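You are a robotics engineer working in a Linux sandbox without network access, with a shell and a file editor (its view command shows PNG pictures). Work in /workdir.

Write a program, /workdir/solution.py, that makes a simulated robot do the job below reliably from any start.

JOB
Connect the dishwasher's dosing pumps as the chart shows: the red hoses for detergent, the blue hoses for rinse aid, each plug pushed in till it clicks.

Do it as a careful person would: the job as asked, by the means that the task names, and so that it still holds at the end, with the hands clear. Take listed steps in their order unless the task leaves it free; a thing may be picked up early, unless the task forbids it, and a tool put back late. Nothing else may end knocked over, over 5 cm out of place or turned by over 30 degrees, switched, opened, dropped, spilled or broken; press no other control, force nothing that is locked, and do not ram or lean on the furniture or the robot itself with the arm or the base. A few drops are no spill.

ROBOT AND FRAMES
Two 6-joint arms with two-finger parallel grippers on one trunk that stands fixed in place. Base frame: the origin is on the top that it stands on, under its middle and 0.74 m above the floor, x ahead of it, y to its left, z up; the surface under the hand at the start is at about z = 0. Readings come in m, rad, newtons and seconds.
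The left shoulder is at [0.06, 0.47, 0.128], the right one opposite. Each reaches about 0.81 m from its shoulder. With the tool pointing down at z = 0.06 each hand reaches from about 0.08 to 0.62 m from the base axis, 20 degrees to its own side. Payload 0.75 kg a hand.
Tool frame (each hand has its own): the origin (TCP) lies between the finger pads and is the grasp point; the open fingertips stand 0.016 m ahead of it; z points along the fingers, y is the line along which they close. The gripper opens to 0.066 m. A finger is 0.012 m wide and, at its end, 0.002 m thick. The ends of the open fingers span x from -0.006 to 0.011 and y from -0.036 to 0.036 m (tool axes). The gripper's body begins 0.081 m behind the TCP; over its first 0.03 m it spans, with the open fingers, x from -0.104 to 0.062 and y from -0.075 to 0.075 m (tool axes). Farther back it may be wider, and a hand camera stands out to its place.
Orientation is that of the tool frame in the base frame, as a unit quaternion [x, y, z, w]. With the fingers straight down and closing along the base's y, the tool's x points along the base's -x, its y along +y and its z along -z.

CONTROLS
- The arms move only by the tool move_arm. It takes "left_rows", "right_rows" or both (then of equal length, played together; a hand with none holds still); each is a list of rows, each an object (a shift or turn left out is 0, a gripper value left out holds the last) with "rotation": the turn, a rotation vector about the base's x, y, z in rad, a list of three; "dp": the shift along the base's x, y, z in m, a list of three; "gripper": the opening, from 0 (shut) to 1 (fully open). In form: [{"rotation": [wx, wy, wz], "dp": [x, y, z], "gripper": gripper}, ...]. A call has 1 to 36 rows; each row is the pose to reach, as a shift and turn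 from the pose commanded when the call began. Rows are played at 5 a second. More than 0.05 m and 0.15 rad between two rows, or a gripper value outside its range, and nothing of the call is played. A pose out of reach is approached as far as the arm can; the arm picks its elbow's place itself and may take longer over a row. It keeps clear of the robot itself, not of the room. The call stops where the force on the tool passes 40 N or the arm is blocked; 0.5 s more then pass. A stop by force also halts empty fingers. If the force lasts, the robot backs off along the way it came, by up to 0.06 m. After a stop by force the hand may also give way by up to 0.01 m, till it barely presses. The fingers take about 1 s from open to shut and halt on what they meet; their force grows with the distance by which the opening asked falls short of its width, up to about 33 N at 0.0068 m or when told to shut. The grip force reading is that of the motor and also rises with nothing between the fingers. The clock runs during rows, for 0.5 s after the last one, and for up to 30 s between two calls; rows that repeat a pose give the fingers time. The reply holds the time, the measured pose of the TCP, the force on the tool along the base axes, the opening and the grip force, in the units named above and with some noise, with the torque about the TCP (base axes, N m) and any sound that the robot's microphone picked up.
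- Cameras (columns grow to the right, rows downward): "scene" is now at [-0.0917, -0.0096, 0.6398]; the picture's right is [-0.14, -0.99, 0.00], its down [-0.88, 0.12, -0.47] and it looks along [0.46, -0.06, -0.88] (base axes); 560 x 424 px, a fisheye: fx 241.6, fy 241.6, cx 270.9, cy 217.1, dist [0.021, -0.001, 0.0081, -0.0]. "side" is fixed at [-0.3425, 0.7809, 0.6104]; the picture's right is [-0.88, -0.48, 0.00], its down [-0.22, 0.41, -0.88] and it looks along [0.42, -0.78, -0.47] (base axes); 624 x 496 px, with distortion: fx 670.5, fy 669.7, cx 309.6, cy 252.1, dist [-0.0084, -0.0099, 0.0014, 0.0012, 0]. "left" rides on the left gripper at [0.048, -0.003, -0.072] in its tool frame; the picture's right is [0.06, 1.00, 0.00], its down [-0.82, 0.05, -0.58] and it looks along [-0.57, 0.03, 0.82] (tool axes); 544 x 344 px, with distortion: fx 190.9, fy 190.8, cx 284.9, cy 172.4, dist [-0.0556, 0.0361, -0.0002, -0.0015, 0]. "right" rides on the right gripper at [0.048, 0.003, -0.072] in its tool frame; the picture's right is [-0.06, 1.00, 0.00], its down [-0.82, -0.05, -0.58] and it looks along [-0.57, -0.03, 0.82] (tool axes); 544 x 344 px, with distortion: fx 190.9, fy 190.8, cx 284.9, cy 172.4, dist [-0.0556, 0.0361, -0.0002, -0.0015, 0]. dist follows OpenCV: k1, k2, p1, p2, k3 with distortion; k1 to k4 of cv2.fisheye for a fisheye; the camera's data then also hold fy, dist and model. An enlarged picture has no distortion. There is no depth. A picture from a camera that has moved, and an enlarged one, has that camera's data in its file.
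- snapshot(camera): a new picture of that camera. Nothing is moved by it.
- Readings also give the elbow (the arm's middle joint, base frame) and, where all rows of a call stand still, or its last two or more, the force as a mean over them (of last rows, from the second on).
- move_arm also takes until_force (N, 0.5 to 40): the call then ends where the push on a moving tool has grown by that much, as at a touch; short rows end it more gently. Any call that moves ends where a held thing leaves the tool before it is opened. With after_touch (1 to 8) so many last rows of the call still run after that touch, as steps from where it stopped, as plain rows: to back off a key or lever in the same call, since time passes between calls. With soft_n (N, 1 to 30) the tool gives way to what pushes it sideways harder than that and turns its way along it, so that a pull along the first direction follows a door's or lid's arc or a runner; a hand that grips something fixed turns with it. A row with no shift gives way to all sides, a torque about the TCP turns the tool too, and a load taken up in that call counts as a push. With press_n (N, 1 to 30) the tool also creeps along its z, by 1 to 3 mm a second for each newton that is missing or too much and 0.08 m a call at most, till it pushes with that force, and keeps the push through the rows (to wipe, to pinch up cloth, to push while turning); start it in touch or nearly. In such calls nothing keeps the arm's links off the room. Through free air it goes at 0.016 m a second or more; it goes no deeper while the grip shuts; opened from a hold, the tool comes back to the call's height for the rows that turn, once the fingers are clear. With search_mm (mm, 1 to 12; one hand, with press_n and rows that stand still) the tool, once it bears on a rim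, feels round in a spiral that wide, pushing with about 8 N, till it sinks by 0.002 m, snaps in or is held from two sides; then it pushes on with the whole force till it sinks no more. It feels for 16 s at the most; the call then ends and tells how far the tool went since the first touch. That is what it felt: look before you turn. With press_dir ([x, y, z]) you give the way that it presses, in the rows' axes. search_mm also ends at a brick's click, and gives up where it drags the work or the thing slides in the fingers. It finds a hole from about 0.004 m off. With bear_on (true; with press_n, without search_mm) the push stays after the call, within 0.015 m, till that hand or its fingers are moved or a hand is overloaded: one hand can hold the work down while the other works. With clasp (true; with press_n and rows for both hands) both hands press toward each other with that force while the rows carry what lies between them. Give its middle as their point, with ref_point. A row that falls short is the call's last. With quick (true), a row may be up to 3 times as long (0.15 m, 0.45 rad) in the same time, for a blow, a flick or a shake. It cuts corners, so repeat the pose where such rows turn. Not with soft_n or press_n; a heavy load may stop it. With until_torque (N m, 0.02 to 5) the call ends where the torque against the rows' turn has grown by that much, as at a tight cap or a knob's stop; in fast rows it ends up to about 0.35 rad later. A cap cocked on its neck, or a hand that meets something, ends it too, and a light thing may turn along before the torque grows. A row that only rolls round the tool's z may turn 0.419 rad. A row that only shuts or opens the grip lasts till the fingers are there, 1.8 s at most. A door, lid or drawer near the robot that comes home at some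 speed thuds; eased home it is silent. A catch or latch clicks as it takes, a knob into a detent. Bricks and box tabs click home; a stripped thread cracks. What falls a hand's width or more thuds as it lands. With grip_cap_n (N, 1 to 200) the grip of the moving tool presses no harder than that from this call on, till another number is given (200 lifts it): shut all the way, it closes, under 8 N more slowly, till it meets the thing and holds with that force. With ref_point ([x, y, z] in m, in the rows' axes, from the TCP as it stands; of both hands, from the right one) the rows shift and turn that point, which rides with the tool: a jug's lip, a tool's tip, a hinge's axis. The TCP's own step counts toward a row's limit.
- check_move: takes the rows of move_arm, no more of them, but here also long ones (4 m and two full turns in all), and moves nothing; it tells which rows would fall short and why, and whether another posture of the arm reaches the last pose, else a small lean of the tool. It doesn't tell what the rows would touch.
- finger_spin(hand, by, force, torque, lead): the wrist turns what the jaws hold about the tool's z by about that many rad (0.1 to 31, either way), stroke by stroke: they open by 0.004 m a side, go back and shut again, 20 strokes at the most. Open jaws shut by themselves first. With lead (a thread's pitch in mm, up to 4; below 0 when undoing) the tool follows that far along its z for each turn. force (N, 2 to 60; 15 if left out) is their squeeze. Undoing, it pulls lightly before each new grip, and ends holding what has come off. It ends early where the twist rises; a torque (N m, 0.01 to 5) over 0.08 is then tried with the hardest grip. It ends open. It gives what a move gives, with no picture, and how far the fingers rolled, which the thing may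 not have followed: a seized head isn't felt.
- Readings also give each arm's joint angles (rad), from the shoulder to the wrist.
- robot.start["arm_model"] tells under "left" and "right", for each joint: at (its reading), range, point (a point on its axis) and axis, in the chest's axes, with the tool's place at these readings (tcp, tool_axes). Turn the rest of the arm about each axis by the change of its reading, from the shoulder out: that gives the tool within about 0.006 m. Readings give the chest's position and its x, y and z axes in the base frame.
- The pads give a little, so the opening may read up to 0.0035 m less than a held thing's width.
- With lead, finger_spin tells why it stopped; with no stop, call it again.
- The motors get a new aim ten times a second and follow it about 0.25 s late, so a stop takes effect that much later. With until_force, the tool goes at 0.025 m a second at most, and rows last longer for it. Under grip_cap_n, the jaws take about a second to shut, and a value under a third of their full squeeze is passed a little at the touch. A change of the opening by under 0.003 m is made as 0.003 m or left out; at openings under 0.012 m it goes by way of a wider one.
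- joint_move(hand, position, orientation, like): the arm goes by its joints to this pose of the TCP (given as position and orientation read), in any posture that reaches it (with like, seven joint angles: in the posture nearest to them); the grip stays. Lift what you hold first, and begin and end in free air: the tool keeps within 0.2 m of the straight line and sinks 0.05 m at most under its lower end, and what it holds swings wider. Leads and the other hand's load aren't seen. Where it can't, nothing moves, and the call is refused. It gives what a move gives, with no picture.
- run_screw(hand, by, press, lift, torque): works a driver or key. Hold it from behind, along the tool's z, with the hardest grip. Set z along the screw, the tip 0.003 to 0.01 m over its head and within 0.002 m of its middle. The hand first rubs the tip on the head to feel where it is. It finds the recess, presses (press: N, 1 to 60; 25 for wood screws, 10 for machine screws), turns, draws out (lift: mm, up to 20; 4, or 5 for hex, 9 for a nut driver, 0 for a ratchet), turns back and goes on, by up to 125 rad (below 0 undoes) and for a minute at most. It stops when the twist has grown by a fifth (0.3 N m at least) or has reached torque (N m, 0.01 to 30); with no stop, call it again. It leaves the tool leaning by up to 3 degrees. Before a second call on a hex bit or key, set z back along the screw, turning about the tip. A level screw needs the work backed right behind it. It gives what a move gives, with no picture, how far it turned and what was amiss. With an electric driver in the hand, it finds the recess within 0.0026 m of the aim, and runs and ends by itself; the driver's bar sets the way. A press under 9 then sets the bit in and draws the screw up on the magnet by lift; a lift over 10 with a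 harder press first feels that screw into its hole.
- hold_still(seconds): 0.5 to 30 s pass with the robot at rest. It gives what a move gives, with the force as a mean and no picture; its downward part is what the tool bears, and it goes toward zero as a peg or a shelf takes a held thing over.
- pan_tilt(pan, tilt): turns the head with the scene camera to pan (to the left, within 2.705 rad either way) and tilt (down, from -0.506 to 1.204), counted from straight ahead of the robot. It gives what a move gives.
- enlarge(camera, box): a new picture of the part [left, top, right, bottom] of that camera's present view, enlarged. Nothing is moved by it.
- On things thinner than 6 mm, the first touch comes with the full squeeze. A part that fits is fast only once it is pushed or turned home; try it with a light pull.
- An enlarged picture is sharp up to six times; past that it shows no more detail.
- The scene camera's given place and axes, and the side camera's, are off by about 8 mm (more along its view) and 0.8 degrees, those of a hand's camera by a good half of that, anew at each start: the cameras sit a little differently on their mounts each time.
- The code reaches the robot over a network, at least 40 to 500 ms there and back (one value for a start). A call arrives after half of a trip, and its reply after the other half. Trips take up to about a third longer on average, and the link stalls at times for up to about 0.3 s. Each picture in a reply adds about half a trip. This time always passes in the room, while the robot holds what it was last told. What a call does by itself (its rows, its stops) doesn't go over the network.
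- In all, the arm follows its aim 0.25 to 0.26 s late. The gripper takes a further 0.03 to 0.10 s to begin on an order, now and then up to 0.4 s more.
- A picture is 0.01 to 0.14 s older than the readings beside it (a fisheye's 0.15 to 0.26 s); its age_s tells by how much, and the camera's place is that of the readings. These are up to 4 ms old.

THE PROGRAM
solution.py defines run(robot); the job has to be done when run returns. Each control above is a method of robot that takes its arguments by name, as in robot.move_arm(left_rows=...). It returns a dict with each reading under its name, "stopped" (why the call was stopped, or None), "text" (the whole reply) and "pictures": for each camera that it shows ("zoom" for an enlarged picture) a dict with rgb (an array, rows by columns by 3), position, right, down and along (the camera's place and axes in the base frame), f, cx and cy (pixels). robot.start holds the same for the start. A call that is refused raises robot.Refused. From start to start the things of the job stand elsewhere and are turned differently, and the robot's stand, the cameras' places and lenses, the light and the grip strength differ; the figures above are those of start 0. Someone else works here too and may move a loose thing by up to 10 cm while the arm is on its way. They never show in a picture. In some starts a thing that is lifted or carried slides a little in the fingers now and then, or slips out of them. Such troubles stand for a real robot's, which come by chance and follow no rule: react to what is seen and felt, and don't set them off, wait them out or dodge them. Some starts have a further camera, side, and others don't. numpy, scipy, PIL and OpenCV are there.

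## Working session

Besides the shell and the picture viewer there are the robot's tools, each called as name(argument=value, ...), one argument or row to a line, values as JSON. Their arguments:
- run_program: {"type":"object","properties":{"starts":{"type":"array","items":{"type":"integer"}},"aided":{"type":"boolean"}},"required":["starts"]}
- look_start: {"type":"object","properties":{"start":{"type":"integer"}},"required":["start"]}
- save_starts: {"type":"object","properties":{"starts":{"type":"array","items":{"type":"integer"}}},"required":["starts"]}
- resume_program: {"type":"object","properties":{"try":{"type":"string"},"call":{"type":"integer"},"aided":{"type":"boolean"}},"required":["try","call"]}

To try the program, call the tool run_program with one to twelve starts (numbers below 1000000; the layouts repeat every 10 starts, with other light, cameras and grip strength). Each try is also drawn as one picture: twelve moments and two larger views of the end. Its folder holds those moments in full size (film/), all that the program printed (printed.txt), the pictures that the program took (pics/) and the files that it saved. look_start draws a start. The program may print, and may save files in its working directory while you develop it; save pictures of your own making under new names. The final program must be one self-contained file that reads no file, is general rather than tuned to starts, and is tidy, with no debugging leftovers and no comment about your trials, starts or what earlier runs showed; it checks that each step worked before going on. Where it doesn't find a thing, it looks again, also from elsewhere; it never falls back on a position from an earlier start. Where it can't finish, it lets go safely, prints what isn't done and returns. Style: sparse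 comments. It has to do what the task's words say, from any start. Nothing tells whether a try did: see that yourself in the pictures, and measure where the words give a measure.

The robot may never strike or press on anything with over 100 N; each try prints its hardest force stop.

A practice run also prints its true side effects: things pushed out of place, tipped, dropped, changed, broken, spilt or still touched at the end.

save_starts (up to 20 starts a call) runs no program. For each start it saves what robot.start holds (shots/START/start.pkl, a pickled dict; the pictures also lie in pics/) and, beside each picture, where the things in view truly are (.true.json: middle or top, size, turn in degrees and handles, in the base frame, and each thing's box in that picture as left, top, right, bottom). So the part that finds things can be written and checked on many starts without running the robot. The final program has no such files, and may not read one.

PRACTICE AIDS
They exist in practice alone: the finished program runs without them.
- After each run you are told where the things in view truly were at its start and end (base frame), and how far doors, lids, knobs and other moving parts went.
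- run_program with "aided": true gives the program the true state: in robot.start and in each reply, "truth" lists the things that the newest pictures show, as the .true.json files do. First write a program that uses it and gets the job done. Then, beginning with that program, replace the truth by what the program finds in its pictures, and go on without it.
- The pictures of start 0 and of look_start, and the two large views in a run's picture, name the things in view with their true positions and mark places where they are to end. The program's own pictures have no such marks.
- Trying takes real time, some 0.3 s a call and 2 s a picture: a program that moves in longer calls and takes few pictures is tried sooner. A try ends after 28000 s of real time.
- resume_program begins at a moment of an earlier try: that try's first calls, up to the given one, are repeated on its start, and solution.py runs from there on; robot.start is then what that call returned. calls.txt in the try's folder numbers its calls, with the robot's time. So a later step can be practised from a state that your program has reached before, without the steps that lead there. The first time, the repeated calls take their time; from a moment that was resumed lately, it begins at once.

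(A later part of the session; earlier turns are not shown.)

View /workdir/pics/m_scene2.png

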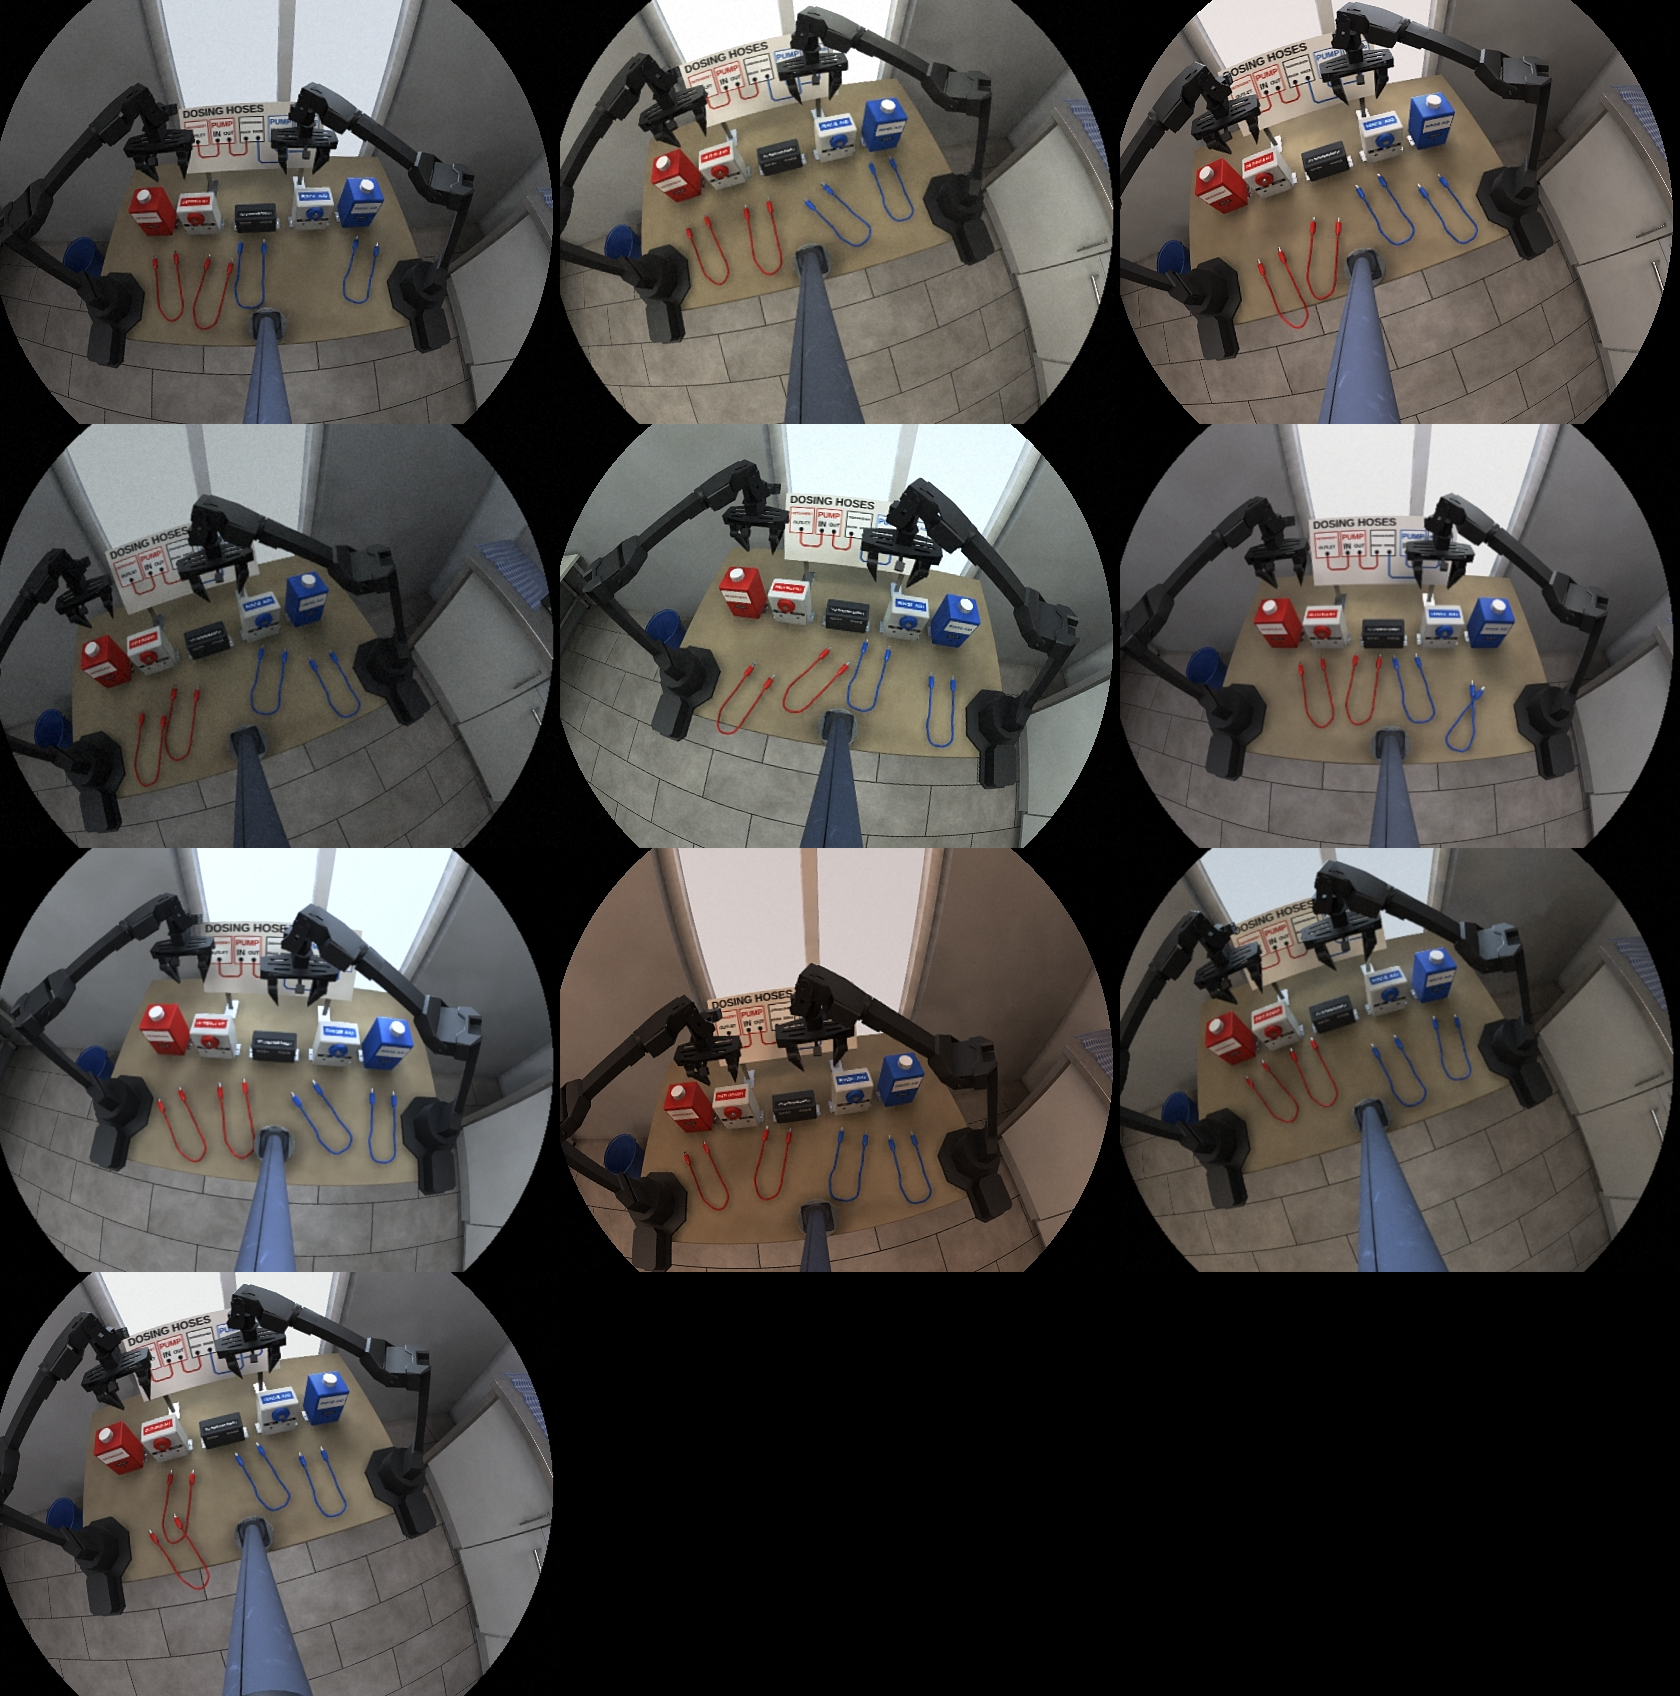

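```bash
cd /workdir; cat > solution.py <<'EOF'
import numpy as np
def run(robot):
    print(robot.start.get('truth'))
    r=robot.enlarge(camera='side',box=[130,0,330,160]); print(r['text'])
    print({k:(v if k!='rgb' else v.shape) for k,v in r['pictures']['zoom'].items()})
    r=robot.enlarge(camera='side',box=[60,130,310,330])
    rows=[{'dp':[-0.1*i/8,0.25*i/8,0.05*i/8]} for i in range(1,9)]
    rows2=[{'dp':[-0.1*i/8,-0.35*i/8,0.05*i/8]} for i in range(1,9)]
    r=robot.move_arm(left_rows=rows,right_rows=rows2); print(r['text'], list(r['pictures']))
    r=robot.pan_tilt(pan=0,tilt=0.9); print(r['text'], list(r['pictures']))
    r=robot.snapshot(camera='scene')
    r=robot.enlarge(camera='scene',box=[170,90,370,240])
    print({k:(v if k!='rgb' else v.shape) for k,v in r['pictures']['zoom'].items()})
    r=robot.enlarge(camera='scene',box=[120,180,240,290])
    r=robot.enlarge(camera='scene',box=[220,180,320,290])
    r=robot.enlarge(camera='scene',box=[300,180,420,290])
    print(r.get('truth'))
EOF
```

```text
(no output)
```

run_program(
  starts=[0],
  aided=true,
)

```text
start 0: the program ran to its end; ended at 4 s after 9 calls; force stops 0; side effects: none; picture: runs/002_start0/film.png
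truly, at the start (base frame, m): red hose middle [0.1, 0.283, 0.004]; red hose plug middle [0.201, 0.345, 0.007], turned -76.0 degrees; red hose plug middle [0.219, 0.275, 0.007], turned -76.0 degrees; red hose middle [0.081, 0.16, 0.004]; red hose plug middle [0.199, 0.17, 0.007], turned -103.0 degrees; red hose plug middle [0.183, 0.1, 0.007], turned -103.0 degrees; blue hose middle [0.122, -0.278, 0.004]; blue hose plug middle [0.24, -0.293, 0.007], turned -115.0 degrees; blue hose plug middle [0.209, -0.359, 0.007], turned -115.0 degrees; blue hose middle [0.134, 0.043, 0.004]; blue hose plug middle [0.25, 0.07, 0.007], turned -94.0 degrees; blue hose plug middle [0.244, -0.001, 0.007], turned -94.0 degrees
truly, at the end (base frame, m): red hose middle [0.1, 0.283, 0.004]; red hose plug middle [0.201, 0.345, 0.007], turned -76.0 degrees; red hose plug middle [0.219, 0.275, 0.007], turned -76.0 degrees; red hose middle [0.081, 0.16, 0.004]; red hose plug middle [0.199, 0.17, 0.007], turned -103.0 degrees; red hose plug middle [0.183, 0.1, 0.007], turned -103.0 degrees; blue hose middle [0.122, -0.278, 0.004]; blue hose plug middle [0.24, -0.293, 0.007], turned -115.0 degrees; blue hose plug middle [0.209, -0.359, 0.007], turned -115.0 degrees; blue hose middle [0.134, 0.043, 0.004]; blue hose plug middle [0.25, 0.07, 0.007], turned -94.0 degrees; blue hose plug middle [0.244, -0.001, 0.007], turned -94.0 degrees
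 [7.1, 4.8, 7.6]
right_torque: [0.1, -0.37, -0.09]
right_width: 0.0661
right_finger_force: 0.0
right_joint angles: [0.457, -0.63, 0.0, 1.754, 0.003, 2.019, 0.459]
right_elbow: [-0.0551, -0.527, 0.4051]
chest position: [0.0001, -0.0, 0.1278]
chest axes: [[1.0, 0.0, 0.0], [0.0, 1.0, 0.0], [0.0, 0.0, 1.0]]
head pan, tilt: [-0.002, 0.901] []
{'position': array([-7.800e-02, -1.000e-04,  6.537e-01]), 'right': array([-0.0016, -1.    ,  0.    ]), 'down': array([-0.7838,  0.0012, -0.621 ]), 'along': array([ 0.621 , -0.001 , -0.7838]), 'f': 580.0, 'cx': 282.7, 'cy': 428.9, 'age_s': 0.184, 'rgb': (560, 560, 3)}
[{'name': 'red hose', 'centre': [0.1, 0.283, 0.004], 'corners': [[0.024, 0.283, 0.003], [0.038, 0.244, 0.003], [0.197, 0.27, 0.007], [0.18, 0.34, 0.007]], 'top_z': 0.007}, {'name': 'red hose plug', 'centre': [0.201, 0.345, 0.007], 'size': [0.016, 0.016, 0.048], 'yaw': -76.0, 'tilt': 90, 'foot_top_z': [-0.003, 0.018]}, {'name': 'red hose plug', 'centre': [0.219, 0.275, 0.007], 'size': [0.016, 0.016, 0.048], 'yaw': -76.0, 'tilt': 90, 'foot_top_z': [-0.003, 0.018]}, {'name': 'red hose', 'centre': [0.081, 0.16, 0.004], 'corners': [[0.012, 0.146, 0.003], [0.162, 0.105, 0.007], [0.178, 0.175, 0.007], [0.013, 0.194, 0.003]], 'top_z': 0.007}, {'name': 'red hose plug', 'centre': [0.199, 0.17, 0.007], 'size': [0.016, 0.016, 0.048], 'yaw': -103.0, 'tilt': 90, 'foot_top_z': [-0.003, 0.018]}, {'name': 'red hose plug', 'centre': [0.183, 0.1, 0.007], 'size': [0.016, 0.016, 0.048], 'yaw': -103.0, 'tilt': 90, 'foot_top_z': [-0.003, 0.018]}, {'name': 'blue hose', 'centre': [0.122, -0.278, 0.004], 'corners': [[0.053, -0.284, 0.003], [0.189, -0.349, 0.007], [0.22, -0.284, 0.007], [0.075, -0.225, 0.003]], 'top_z': 0.007}, {'name': 'blue hose plug', 'centre': [0.24, -0.293, 0.007], 'size': [0.016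, 0.016, 0.048], 'yaw': -115.0, 'tilt': 90, 'foot_top_z': [-0.003, 0.018]}, {'name': 'blue hose plug', 'centre': [0.209, -0.359, 0.007], 'size': [0.016, 0.016, 0.048], 'yaw': -115.0, 'tilt': 90, 'foot_top_z': [-0.003, 0.018]}, {'name': 'blue hose', 'centre': [0.134, 0.043, 0.004], 'corners': [[0.072, 0.012, 0.003], [0.222, 0.0, 0.007], [0.228, 0.072, 0.007], [0.072, 0.076, 0.003]], 'top_z': 0.007}, {'name': 'blue hose plug', 'centre': [0.25, 0.07, 0.007], 'size': [0.016, 0.016, 0.048], 'yaw': -94.0, 'tilt': 90, 'foot_top_z': [-0.003, 0.018]}, {'name': 'blue hose plug', 'centre': [0.244, -0.001, 0.007], 'size': [0.016, 0.016, 0.048], 'yaw': -94.0, 'tilt': 90, 'foot_top_z': [-0.003, 0.018]}]
```

```bash
cd /workdir; ls -R runs/002_start0; cat runs/002_start0/calls.txt; cut -c1-300 runs/002_start0/printed.txt; python3 -c "
import cv2,glob,numpy as np
fs=sorted(glob.glob('runs/002_start0/pics/*zoom*.png'))
ims=[cv2.resize(cv2.imread(f),(600,600)) for f in fs]
print(fs,[cv2.imread(f).shape for f in fs])
cv2.imwrite('pics/a.png',np.vstack([np.hstack(ims[:3]),np.hstack(ims[3:6])]))
"
```

```text
runs/002_start0:
calls.txt
film
film.png
pics
printed.txt
solution.py

runs/002_start0/film:
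00_0s.png
01_0s.png
02_0s.png
03_4s.png
04_4s.png
05_4s.png
06_4s.png
07_4s.png
08_4s.png
09_4s.png
10_4s.png
11_4s.png

runs/002_start0/pics:
000_left.json
000_left.png
000_right.json
000_right.png
000_scene.json
000_scene.png
000_side.json
000_side.png
001_zoom.json
001_zoom.png
002_zoom.json
002_zoom.png
005_scene.json
005_scene.png
006_zoom.json
006_zoom.png
007_zoom.json
007_zoom.png
008_zoom.json
008_zoom.png
009_zoom.json
009_zoom.png
1 0.1 s enlarge
2 0.2 s enlarge
3 2.5 s move_arm
4 3.7 s pan_tilt
5 3.8 s snapshot
6 3.9 s enlarge
7 4.1 s enlarge
8 4.2 s enlarge
9 4.3 s enlarge
[{'name': 'red hose', 'centre': [0.1, 0.283, 0.004], 'corners': [[0.024, 0.283, 0.003], [0.038, 0.244, 0.003], [0.197, 0.27, 0.007], [0.18, 0.34, 0.007]], 'top_z': 0.007}, {'name': 'red hose plug', 'centre': [0.201, 0.345, 0.007], 'size': [0.016, 0.016, 0.048], 'yaw': -76.0, 'tilt': 90, 'foot_top_z'
3.08 times; it has an f, cx and cy of its own
{'position': array([-0.3425,  0.7809,  0.6104]), 'right': array([-0.8791, -0.4766,  0.    ]), 'down': array([-0.2237,  0.4126, -0.883 ]), 'along': array([ 0.4208, -0.7763, -0.4693]), 'f': 2064.5, 'cx': 558.5, 'cy': 780.8, 'age_s': 0.096, 'rgb': (497, 624, 3)}
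t: 2.5
left_position: [0.2098, 0.4208, 0.3226]
left_orientation: [0.001, 1.0, 0.0, -0.001]
left_wrist_force: [6.5, -3.6, 8.1]
left_torque: [-0.08, -0.38, 0.07]
left_width: 0.0661
left_finger_force: 0.0
left_joint angles: [0.316, -0.597, 0.0, 1.784, 0.0, 1.958, 0.312]
left_elbow: [-0.054, 0.507, 0.4101]
right_position: [0.1873, -0.4051, 0.3358]
right_orientation: [-0.003, 1.0, 0.001, 0.0]
right_wrist_force: [6.6, 3.1, 8.8]
right_torque: [0.15, -0.34, -0.07]
right_width: 0.0661
right_finger_force: 0.0
right_joint angles: [0.468, -0.627, 0.0, 1.751, 0.002, 2.018, 0.463]
right_elbow: [-0.0541, -0.5278, 0.4061]
left joints allow a turn about the tool's z of: [3.316, -2.618]
right joints allow a turn about the tool's z of: [2.618, -3.491]
chest position: [0.0001, -0.0, 0.1278]
chest axes: [[1.0, 0.0, 0.0], [0.0, 1.0, 0.0], [0.0, 0.0, 1.0]]
head pan, tilt: [-0.14, 1.086] []
t: 3.7
left_position: [0.2098, 0.422, 0.3226]
left_orientation: [0.0, 1.0, 0.0, -0.002]
left_wrist_force: [7.0, -3.4, 6.7]
left_torque: [-0.02, -0.39, 0.07]
left_width: 0.0661
left_finger_force: 0.1
left_joint angles: [0.309, -0.599, 0.0, 1.784, 0.0, 1.962, 0.309]
left_elbow: [-0.0541, 0.5059, 0.4089]
right_position: [0.1868, -0.4069, 0.3352]
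right_orientation: [0.0, 1.0, 0.001, -0.001]
right_wrist_force: [7.1, 4.8, 7.6]
right_torque: [0.1, -0.37, -0.09]
right_width: 0.0661
right_finger_force: 0.0
right_joint angles: [0.457, -0.63, 0.0, 1.754, 0.003, 2.019, 0.459]
right_elbow: [-0.0551, -0.527, 0.4051]
chest position: [0.0001, -0.0, 0.1278]
chest axes: [[1.0, 0.0, 0.0], [0.0, 1.0, 0.0], [0.0, 0.0, 1.0]]
head pan, tilt: [-0.002, 0.901] []
{'position': array([-7.800e-02, -1.000e-04,  6.537e-01]), 'right': array([-0.0016, -1.    ,  0.    ]), 'down': array([-0.7838,  0.0012, -0.621 ]), 'along': array([ 0.621 , -0.001 , -0.7838]), 'f': 580.0, 'cx': 282.7, 'cy': 428.9, 'age_s': 0.184, 'rgb': (560, 560, 3)}
[{'name': 'red hose', 'centre': [0.1, 0.283, 0.004], 'corners': [[0.024, 0.283, 0.003], [0.038, 0.244, 0.003], [0.197, 0.27, 0.007], [0.18, 0.34, 0.007]], 'top_z': 0.007}, {'name': 'red hose plug', 'centre': [0.201, 0.345, 0.007], 'size': [0.016, 0.016, 0.048], 'yaw': -76.0, 'tilt': 90, 'foot_top_z'
['runs/002_start0/pics/001_zoom.png', 'runs/002_start0/pics/002_zoom.png', 'runs/002_start0/pics/006_zoom.png', 'runs/002_start0/pics/007_zoom.png', 'runs/002_start0/pics/008_zoom.png', 'runs/002_start0/pics/009_zoom.png'] [(497, 624, 3), (497, 624, 3), (560, 560, 3), (560, 560, 3), (560, 560, 3), (560, 560, 3)]
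```

View /workdir/pics/a.png

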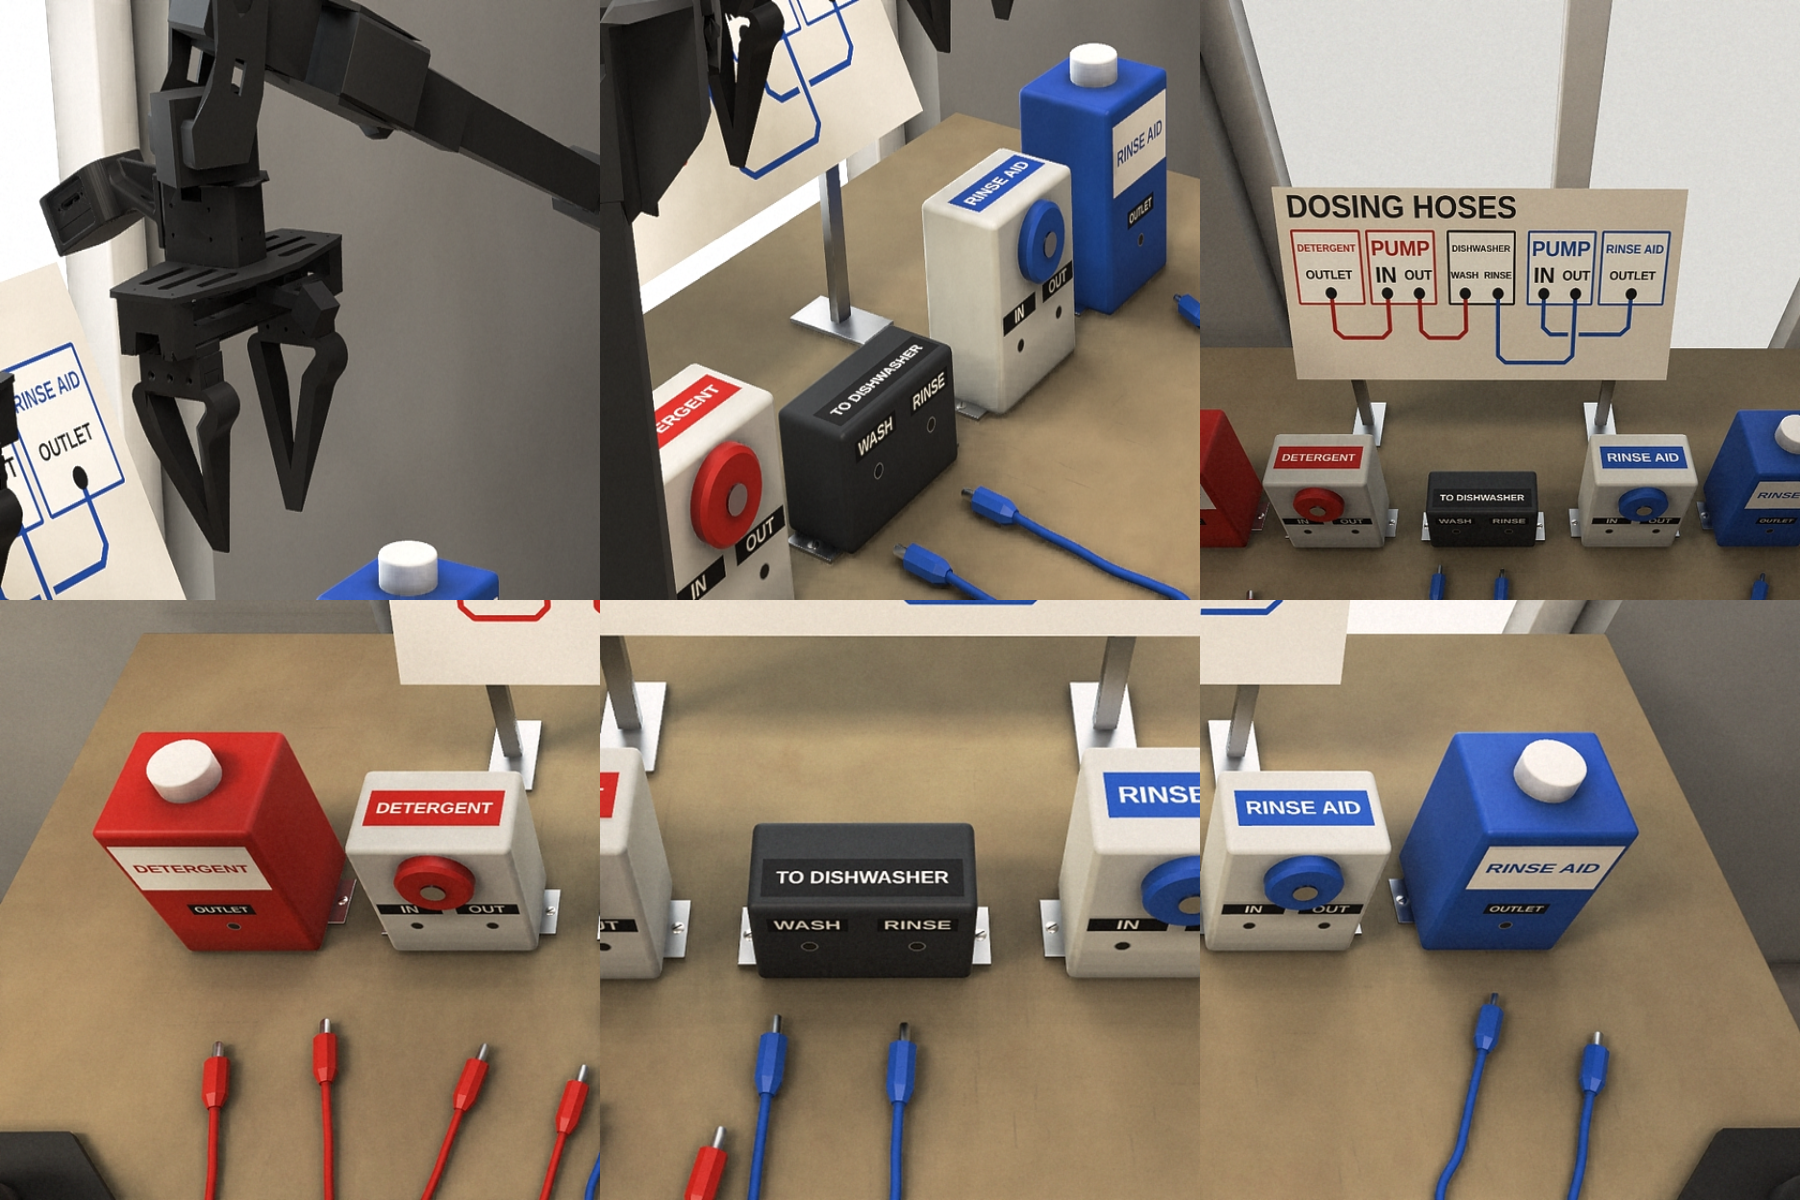

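```bash
cd /workdir; cat > solution.py <<'EOF'
import numpy as np
def run(robot):
    s=robot.start
    dl=np.array([0.2,0.42,0.32])-s['left_position']; dr=np.array([0.2,-0.42,0.32])-s['right_position']
    rows=[{'dp':list(dl*i/10)} for i in range(1,11)]
    rows2=[{'dp':list(dr*i/10)} for i in range(1,11)]
    r=robot.move_arm(left_rows=rows,right_rows=rows2)
    r=robot.pan_tilt(pan=0,tilt=1.0)
    r=robot.snapshot(camera='scene')
    r=robot.enlarge(camera='scene',box=[190,80,350,240])
    r=robot.enlarge(camera='scene',box=[130,160,240,270])
    r=robot.enlarge(camera='scene',box=[215,160,325,270])
    r=robot.enlarge(camera='scene',box=[300,160,410,270])
EOF
```

```text
(no output)
```

run_program(
  starts=[0,1,2,3,4,5,6,7,8,9],
)

```text
start 0: the program ran to its end; ended at 5 s after 7 calls; force stops 0; side effects: none; picture: runs/003_start0/film.png
truly, at the start (base frame, m): red hose middle [0.1, 0.283, 0.004]; red hose plug middle [0.201, 0.345, 0.007], turned -76.0 degrees; red hose plug middle [0.219, 0.275, 0.007], turned -76.0 degrees; red hose middle [0.081, 0.16, 0.004]; red hose plug middle [0.199, 0.17, 0.007], turned -103.0 degrees; red hose plug middle [0.183, 0.1, 0.007], turned -103.0 degrees; blue hose middle [0.122, -0.278, 0.004]; blue hose plug middle [0.24, -0.293, 0.007], turned -115.0 degrees; blue hose plug middle [0.209, -0.359, 0.007], turned -115.0 degrees; blue hose middle [0.134, 0.043, 0.004]; blue hose plug middle [0.25, 0.07, 0.007], turned -94.0 degrees; blue hose plug middle [0.244, -0.001, 0.007], turned -94.0 degrees
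truly, at the end (base frame, m): red hose middle [0.1, 0.283, 0.004]; red hose plug middle [0.201, 0.345, 0.007], turned -76.0 degrees; red hose plug middle [0.219, 0.275, 0.007], turned -76.0 degrees; red hose middle [0.081, 0.16, 0.004]; red hose plug middle [0.199, 0.17, 0.007], turned -103.0 degrees; red hose plug middle [0.183, 0.1, 0.007], turned -103.0 degrees; blue hose middle [0.122, -0.278, 0.004]; blue hose plug middle [0.24, -0.293, 0.007], turned -115.0 degrees; blue hose plug middle [0.209, -0.359, 0.007], turned -115.0 degrees; blue hose middle [0.134, 0.043, 0.004]; blue hose plug middle [0.25, 0.07, 0.007], turned -94.0 degrees; blue hose plug middle [0.244, -0.001, 0.007], turned -94.0 degrees

start 1: the program ran to its end; ended at 5 s after 7 calls; force stops 0; side effects: none; picture: runs/003_start1/film.png
truly, at the start (base frame, m): red hose middle [0.086, 0.285, 0.004]; red hose plug middle [0.184, 0.352, 0.007], turned -73.0 degrees; red hose plug middle [0.205, 0.283, 0.007], turned -73.0 degrees; red hose middle [0.084, 0.116, 0.004]; red hose plug middle [0.197, 0.154, 0.007], turned -89.0 degrees; red hose plug middle [0.198, 0.082, 0.007], turned -89.0 degrees; blue hose middle [0.129, -0.284, 0.004]; blue hose plug middle [0.242, -0.247, 0.007], turned -90.0 degrees; blue hose plug middle [0.243, -0.319, 0.007], turned -90.0 degrees; blue hose middle [0.09, -0.118, 0.004]; blue hose plug middle [0.171, -0.031, 0.007], turned -60.0 degrees; blue hose plug middle [0.207, -0.094, 0.007], turned -60.0 degrees
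truly, at the end (base frame, m): red hose middle [0.086, 0.285, 0.004]; red hose plug middle [0.184, 0.352, 0.007], turned -73.0 degrees; red hose plug middle [0.205, 0.283, 0.007], turned -73.0 degrees; red hose middle [0.084, 0.116, 0.004]; red hose plug middle [0.197, 0.154, 0.007], turned -89.0 degrees; red hose plug middle [0.198, 0.082, 0.007], turned -89.0 degrees; blue hose middle [0.129, -0.284, 0.004]; blue hose plug middle [0.242, -0.247, 0.007], turned -90.0 degrees; blue hose plug middle [0.243, -0.319, 0.007], turned -90.0 degrees; blue hose middle [0.09, -0.118, 0.004]; blue hose plug middle [0.171, -0.031, 0.007], turned -60.0 degrees; blue hose plug middle [0.207, -0.094, 0.007], turned -60.0 degrees

start 2: the program ran to its end; ended at 5 s after 7 calls; force stops 0; side effects: none; picture: runs/003_start2/film.png
truly, at the start (base frame, m): red hose middle [-0.013, 0.224, 0.004]; red hose plug middle [0.091, 0.282, 0.007], turned -79.0 degrees; red hose plug middle [0.106, 0.211, 0.007], turned -79.0 degrees; red hose middle [0.041, 0.108, 0.004]; red hose plug middle [0.16, 0.104, 0.007], turned -110.0 degrees; red hose plug middle [0.135, 0.036, 0.007], turned -110.0 degrees; blue hose middle [0.056, -0.276, 0.004]; blue hose plug middle [0.159, -0.218, 0.007], turned -78.0 degrees; blue hose plug middle [0.174, -0.288, 0.007], turned -78.0 degrees; blue hose middle [0.112, -0.107, 0.004]; blue hose plug middle [0.216, -0.049, 0.007], turned -79.0 degrees; blue hose plug middle [0.23, -0.119, 0.007], turned -79.0 degrees
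truly, at the end (base frame, m): red hose middle [-0.013, 0.224, 0.004]; red hose plug middle [0.091, 0.282, 0.007], turned -79.0 degrees; red hose plug middle [0.106, 0.211, 0.007], turned -79.0 degrees; red hose middle [0.041, 0.108, 0.004]; red hose plug middle [0.16, 0.104, 0.007], turned -110.0 degrees; red hose plug middle [0.135, 0.036, 0.007], turned -110.0 degrees; blue hose middle [0.056, -0.276, 0.004]; blue hose plug middle [0.159, -0.218, 0.007], turned -78.0 degrees; blue hose plug middle [0.174, -0.288, 0.007], turned -78.0 degrees; blue hose middle [0.112, -0.107, 0.004]; blue hose plug middle [0.216, -0.049, 0.007], turned -79.0 degrees; blue hose plug middle [0.23, -0.119, 0.007], turned -79.0 degrees

start 3: the program ran to its end; ended at 4 s after 7 calls; force stops 0; side effects: none; picture: runs/003_start3/film.png
truly, at the start (base frame, m): red hose middle [0.049, 0.284, 0.004]; red hose plug middle [0.168, 0.278, 0.007], turned -110.0 degrees; red hose plug middle [0.143, 0.21, 0.007], turned -110.0 degrees; red hose middle [0.097, 0.172, 0.004]; red hose plug middle [0.215, 0.162, 0.007], turned -113.0 degrees; red hose plug middle [0.187, 0.095, 0.007], turned -113.0 degrees; blue hose middle [0.046, -0.292, 0.004]; blue hose plug middle [0.159, -0.255, 0.007], turned -90.0 degrees; blue hose plug middle [0.159, -0.327, 0.007], turned -90.0 degrees; blue hose middle [0.135, -0.101, 0.004]; blue hose plug middle [0.252, -0.126, 0.007], turned -120.0 degrees; blue hose plug middle [0.216, -0.188, 0.007], turned -120.0 degrees
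truly, at the end (base frame, m): red hose middle [0.049, 0.284, 0.004]; red hose plug middle [0.168, 0.278, 0.007], turned -110.0 degrees; red hose plug middle [0.143, 0.21, 0.007], turned -110.0 degrees; red hose middle [0.097, 0.172, 0.004]; red hose plug middle [0.215, 0.162, 0.007], turned -113.0 degrees; red hose plug middle [0.187, 0.095, 0.007], turned -113.0 degrees; blue hose middle [0.046, -0.292, 0.004]; blue hose plug middle [0.159, -0.255, 0.007], turned -90.0 degrees; blue hose plug middle [0.159, -0.327, 0.007], turned -90.0 degrees; blue hose middle [0.135, -0.101, 0.004]; blue hose plug middle [0.252, -0.126, 0.007], turned -120.0 degrees; blue hose plug middle [0.216, -0.188, 0.007], turned -120.0 degrees

start 4: the program ran to its end; ended at 5 s after 7 calls; force stops 0; side effects: none; picture: runs/003_start4/film.png
truly, at the start (base frame, m): red hose middle [0.005, 0.281, 0.004]; red hose plug middle [0.124, 0.274, 0.007], turned -111.0 degrees; red hose plug middle [0.098, 0.207, 0.007], turned -111.0 degrees; red hose middle [0.1, 0.099, 0.004]; red hose plug middle [0.214, 0.067, 0.007], turned -123.0 degrees; red hose plug middle [0.175, 0.007, 0.007], turned -123.0 degrees; blue hose middle [0.059, -0.285, 0.004]; blue hose plug middle [0.173, -0.253, 0.007], turned -92.0 degrees; blue hose plug middle [0.171, -0.324, 0.007], turned -92.0 degrees; blue hose middle [0.136, -0.059, 0.004]; blue hose plug middle [0.254, -0.045, 0.007], turned -101.0 degrees; blue hose plug middle [0.24, -0.116, 0.007], turned -101.0 degrees
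truly, at the end (base frame, m): red hose middle [0.005, 0.281, 0.004]; red hose plug middle [0.124, 0.274, 0.007], turned -111.0 degrees; red hose plug middle [0.098, 0.207, 0.007], turned -111.0 degrees; red hose middle [0.1, 0.099, 0.004]; red hose plug middle [0.214, 0.067, 0.007], turned -123.0 degrees; red hose plug middle [0.175, 0.007, 0.007], turned -123.0 degrees; blue hose middle [0.059, -0.285, 0.004]; blue hose plug middle [0.173, -0.253, 0.007], turned -92.0 degrees; blue hose plug middle [0.171, -0.324, 0.007], turned -92.0 degrees; blue hose middle [0.136, -0.059, 0.004]; blue hose plug middle [0.254, -0.045, 0.007], turned -101.0 degrees; blue hose plug middle [0.24, -0.116, 0.007], turned -101.0 degrees

start 5: the program ran to its end; ended at 5 s after 7 calls; force stops 0; side effects: none; picture: runs/003_start5/film.png
truly, at the start (base frame, m): red hose middle [0.128, 0.206, 0.004]; red hose plug middle [0.225, 0.274, 0.007], turned -73.0 degrees; red hose plug middle [0.247, 0.205, 0.007], turned -73.0 degrees; red hose middle [0.143, 0.081, 0.004]; red hose plug middle [0.26, 0.105, 0.007], turned -96.0 degrees; red hose plug middle [0.252, 0.033, 0.007], turned -96.0 degrees; blue hose middle [0.053, -0.204, 0.006]; blue hose plug middle [0.158, -0.24, 0.01], turned 84.0 degrees; blue hose plug middle [0.143, -0.26, 0.01], turned 42.0 degrees; blue hose middle [0.141, -0.073, 0.004]; blue hose plug middle [0.249, -0.016, 0.007], turned -77.0 degrees; blue hose plug middle [0.254, -0.084, 0.007], turned -76.0 degrees
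truly, at the end (base frame, m): red hose middle [0.128, 0.206, 0.004]; red hose plug middle [0.225, 0.274, 0.007], turned -73.0 degrees; red hose plug middle [0.247, 0.205, 0.007], turned -73.0 degrees; red hose middle [0.143, 0.081, 0.004]; red hose plug middle [0.26, 0.105, 0.007], turned -96.0 degrees; red hose plug middle [0.252, 0.033, 0.007], turned -96.0 degrees; blue hose middle [0.053, -0.204, 0.006]; blue hose plug middle [0.158, -0.24, 0.01], turned 84.0 degrees; blue hose plug middle [0.143, -0.26, 0.01], turned 42.0 degrees; blue hose middle [0.141, -0.073, 0.004]; blue hose plug middle [0.249, -0.016, 0.007], turned -77.0 degrees; blue hose plug middle [0.254, -0.084, 0.007], turned -76.0 degrees

start 6: the program ran to its end; ended at 7 s after 7 calls; force stops 0; side effects: none; picture: runs/003_start6/film.png
truly, at the start (base frame, m): red hose middle [0.009, 0.241, 0.004]; red hose plug middle [0.081, 0.336, 0.007], turned -55.0 degrees; red hose plug middle [0.123, 0.277, 0.007], turned -54.0 degrees; red hose middle [0.044, 0.098, 0.004]; red hose plug middle [0.143, 0.164, 0.007], turned -74.0 degrees; red hose plug middle [0.163, 0.094, 0.007], turned -74.0 degrees; blue hose middle [0.04, -0.304, 0.004]; blue hose plug middle [0.156, -0.276, 0.007], turned -94.0 degrees; blue hose plug middle [0.151, -0.348, 0.007], turned -94.0 degrees; blue hose middle [0.062, -0.146, 0.004]; blue hose plug middle [0.134, -0.051, 0.007], turned -55.0 degrees; blue hose plug middle [0.175, -0.11, 0.007], turned -55.0 degrees
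truly, at the end (base frame, m): red hose middle [0.009, 0.241, 0.004]; red hose plug middle [0.081, 0.336, 0.007], turned -55.0 degrees; red hose plug middle [0.123, 0.277, 0.007], turned -54.0 degrees; red hose middle [0.044, 0.098, 0.004]; red hose plug middle [0.143, 0.164, 0.007], turned -74.0 degrees; red hose plug middle [0.163, 0.094, 0.007], turned -74.0 degrees; blue hose middle [0.04, -0.304, 0.004]; blue hose plug middle [0.156, -0.276, 0.007], turned -94.0 degrees; blue hose plug middle [0.151, -0.348, 0.007], turned -94.0 degrees; blue hose middle [0.062, -0.146, 0.004]; blue hose plug middle [0.134, -0.051, 0.007], turned -55.0 degrees; blue hose plug middle [0.175, -0.11, 0.007], turned -55.0 degrees

start 7: the program ran to its end; ended at 7 s after 7 calls; force stops 0; side effects: none; picture: runs/003_start7/film.png
truly, at the start (base frame, m): red hose middle [0.124, 0.293, 0.004]; red hose plug middle [0.208, 0.377, 0.007], turned -62.0 degrees; red hose plug middle [0.241, 0.313, 0.007], turned -62.0 degrees; red hose middle [0.151, 0.112, 0.004]; red hose plug middle [0.269, 0.118, 0.007], turned -105.0 degrees; red hose plug middle [0.251, 0.049, 0.007], turned -105.0 degrees; blue hose middle [0.06, -0.273, 0.004]; blue hose plug middle [0.175, -0.241, 0.007], turned -92.0 degrees; blue hose plug middle [0.172, -0.313, 0.007], turned -92.0 degrees; blue hose middle [0.112, -0.095, 0.004]; blue hose plug middle [0.23, -0.102, 0.007], turned -111.0 degrees; blue hose plug middle [0.204, -0.169, 0.007], turned -111.0 degrees
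truly, at the end (base frame, m): red hose middle [0.124, 0.293, 0.004]; red hose plug middle [0.208, 0.377, 0.007], turned -62.0 degrees; red hose plug middle [0.241, 0.313, 0.007], turned -62.0 degrees; red hose middle [0.151, 0.112, 0.004]; red hose plug middle [0.269, 0.118, 0.007], turned -105.0 degrees; red hose plug middle [0.251, 0.049, 0.007], turned -105.0 degrees; blue hose middle [0.06, -0.273, 0.004]; blue hose plug middle [0.175, -0.241, 0.007], turned -92.0 degrees; blue hose plug middle [0.172, -0.313, 0.007], turned -92.0 degrees; blue hose middle [0.112, -0.095, 0.004]; blue hose plug middle [0.23, -0.102, 0.007], turned -111.0 degrees; blue hose plug middle [0.204, -0.169, 0.007], turned -111.0 degrees

start 8: the program ran to its end; ended at 5 s after 7 calls; force stops 0; side effects: none; picture: runs/003_start8/film.png
truly, at the start (base frame, m): red hose middle [0.137, 0.248, 0.004]; red hose plug middle [0.221, 0.333, 0.007], turned -62.0 degrees; red hose plug middle [0.254, 0.27, 0.007], turned -62.0 degrees; red hose middle [0.153, 0.115, 0.004]; red hose plug middle [0.257, 0.172, 0.007], turned -79.0 degrees; red hose plug middle [0.271, 0.101, 0.007], turned -79.0 degrees; blue hose middle [0.098, -0.283, 0.004]; blue hose plug middle [0.216, -0.272, 0.007], turned -102.0 degrees; blue hose plug middle [0.201, -0.342, 0.007], turned -102.0 degrees; blue hose middle [0.075, -0.117, 0.004]; blue hose plug middle [0.183, -0.068, 0.007], turned -83.0 degrees; blue hose plug middle [0.191, -0.14, 0.007], turned -83.0 degrees
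truly, at the end (base frame, m): red hose middle [0.137, 0.248, 0.004]; red hose plug middle [0.221, 0.333, 0.007], turned -62.0 degrees; red hose plug middle [0.254, 0.27, 0.007], turned -62.0 degrees; red hose middle [0.153, 0.115, 0.004]; red hose plug middle [0.257, 0.172, 0.007], turned -79.0 degrees; red hose plug middle [0.271, 0.101, 0.007], turned -79.0 degrees; blue hose middle [0.098, -0.283, 0.004]; blue hose plug middle [0.216, -0.272, 0.007], turned -102.0 degrees; blue hose plug middle [0.201, -0.342, 0.007], turned -102.0 degrees; blue hose middle [0.075, -0.117, 0.004]; blue hose plug middle [0.183, -0.068, 0.007], turned -83.0 degrees; blue hose plug middle [0.191, -0.14, 0.007], turned -83.0 degrees

start 9: the program ran to its end; ended at 5 s after 7 calls; force stops 0; side effects: none; picture: runs/003_start9/film.png
truly, at the start (base frame, m): red hose middle [-0.023, 0.198, 0.004]; red hose plug middle [0.067, 0.284, 0.007], turned -62.0 degrees; red hose plug middle [0.095, 0.202, 0.008], turned -66.0 degrees; red hose middle [0.117, 0.205, 0.004]; red hose plug middle [0.236, 0.208, 0.007], turned -106.0 degrees; red hose plug middle [0.216, 0.139, 0.007], turned -106.0 degrees; blue hose middle [0.075, -0.23, 0.004]; blue hose plug middle [0.187, -0.19, 0.007], turned -88.0 degrees; blue hose plug middle [0.189, -0.262, 0.007], turned -88.0 degrees; blue hose middle [0.135, -0.072, 0.004]; blue hose plug middle [0.236, -0.009, 0.007], turned -76.0 degrees; blue hose plug middle [0.254, -0.079, 0.007], turned -76.0 degrees
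truly, at the end (base frame, m): red hose middle [-0.023, 0.198, 0.004]; red hose plug middle [0.067, 0.284, 0.007], turned -62.0 degrees; red hose plug middle [0.095, 0.202, 0.008], turned -66.0 degrees; red hose middle [0.117, 0.205, 0.004]; red hose plug middle [0.236, 0.208, 0.007], turned -106.0 degrees; red hose plug middle [0.216, 0.139, 0.007], turned -106.0 degrees; blue hose middle [0.075, -0.23, 0.004]; blue hose plug middle [0.187, -0.19, 0.007], turned -88.0 degrees; blue hose plug middle [0.189, -0.262, 0.007], turned -88.0 degrees; blue hose middle [0.135, -0.072, 0.004]; blue hose plug middle [0.236, -0.009, 0.007], turned -76.0 degrees; blue hose plug middle [0.254, -0.079, 0.007], turned -76.0 degrees
```

```bash
cd /workdir; python3 -c "
import cv2,glob,numpy as np
ims=[]
for s in range(10):
    im=cv2.imread(f'runs/003_start{s}/pics/004_zoom.png'); ims.append(im[60:530])
ims+=[ims[0]*0]*2
cv2.imwrite('pics/a.png',np.vstack([np.hstack(ims[i*3:i*3+3]) for i in range(4)]))
"
```

```text
(no output)
```

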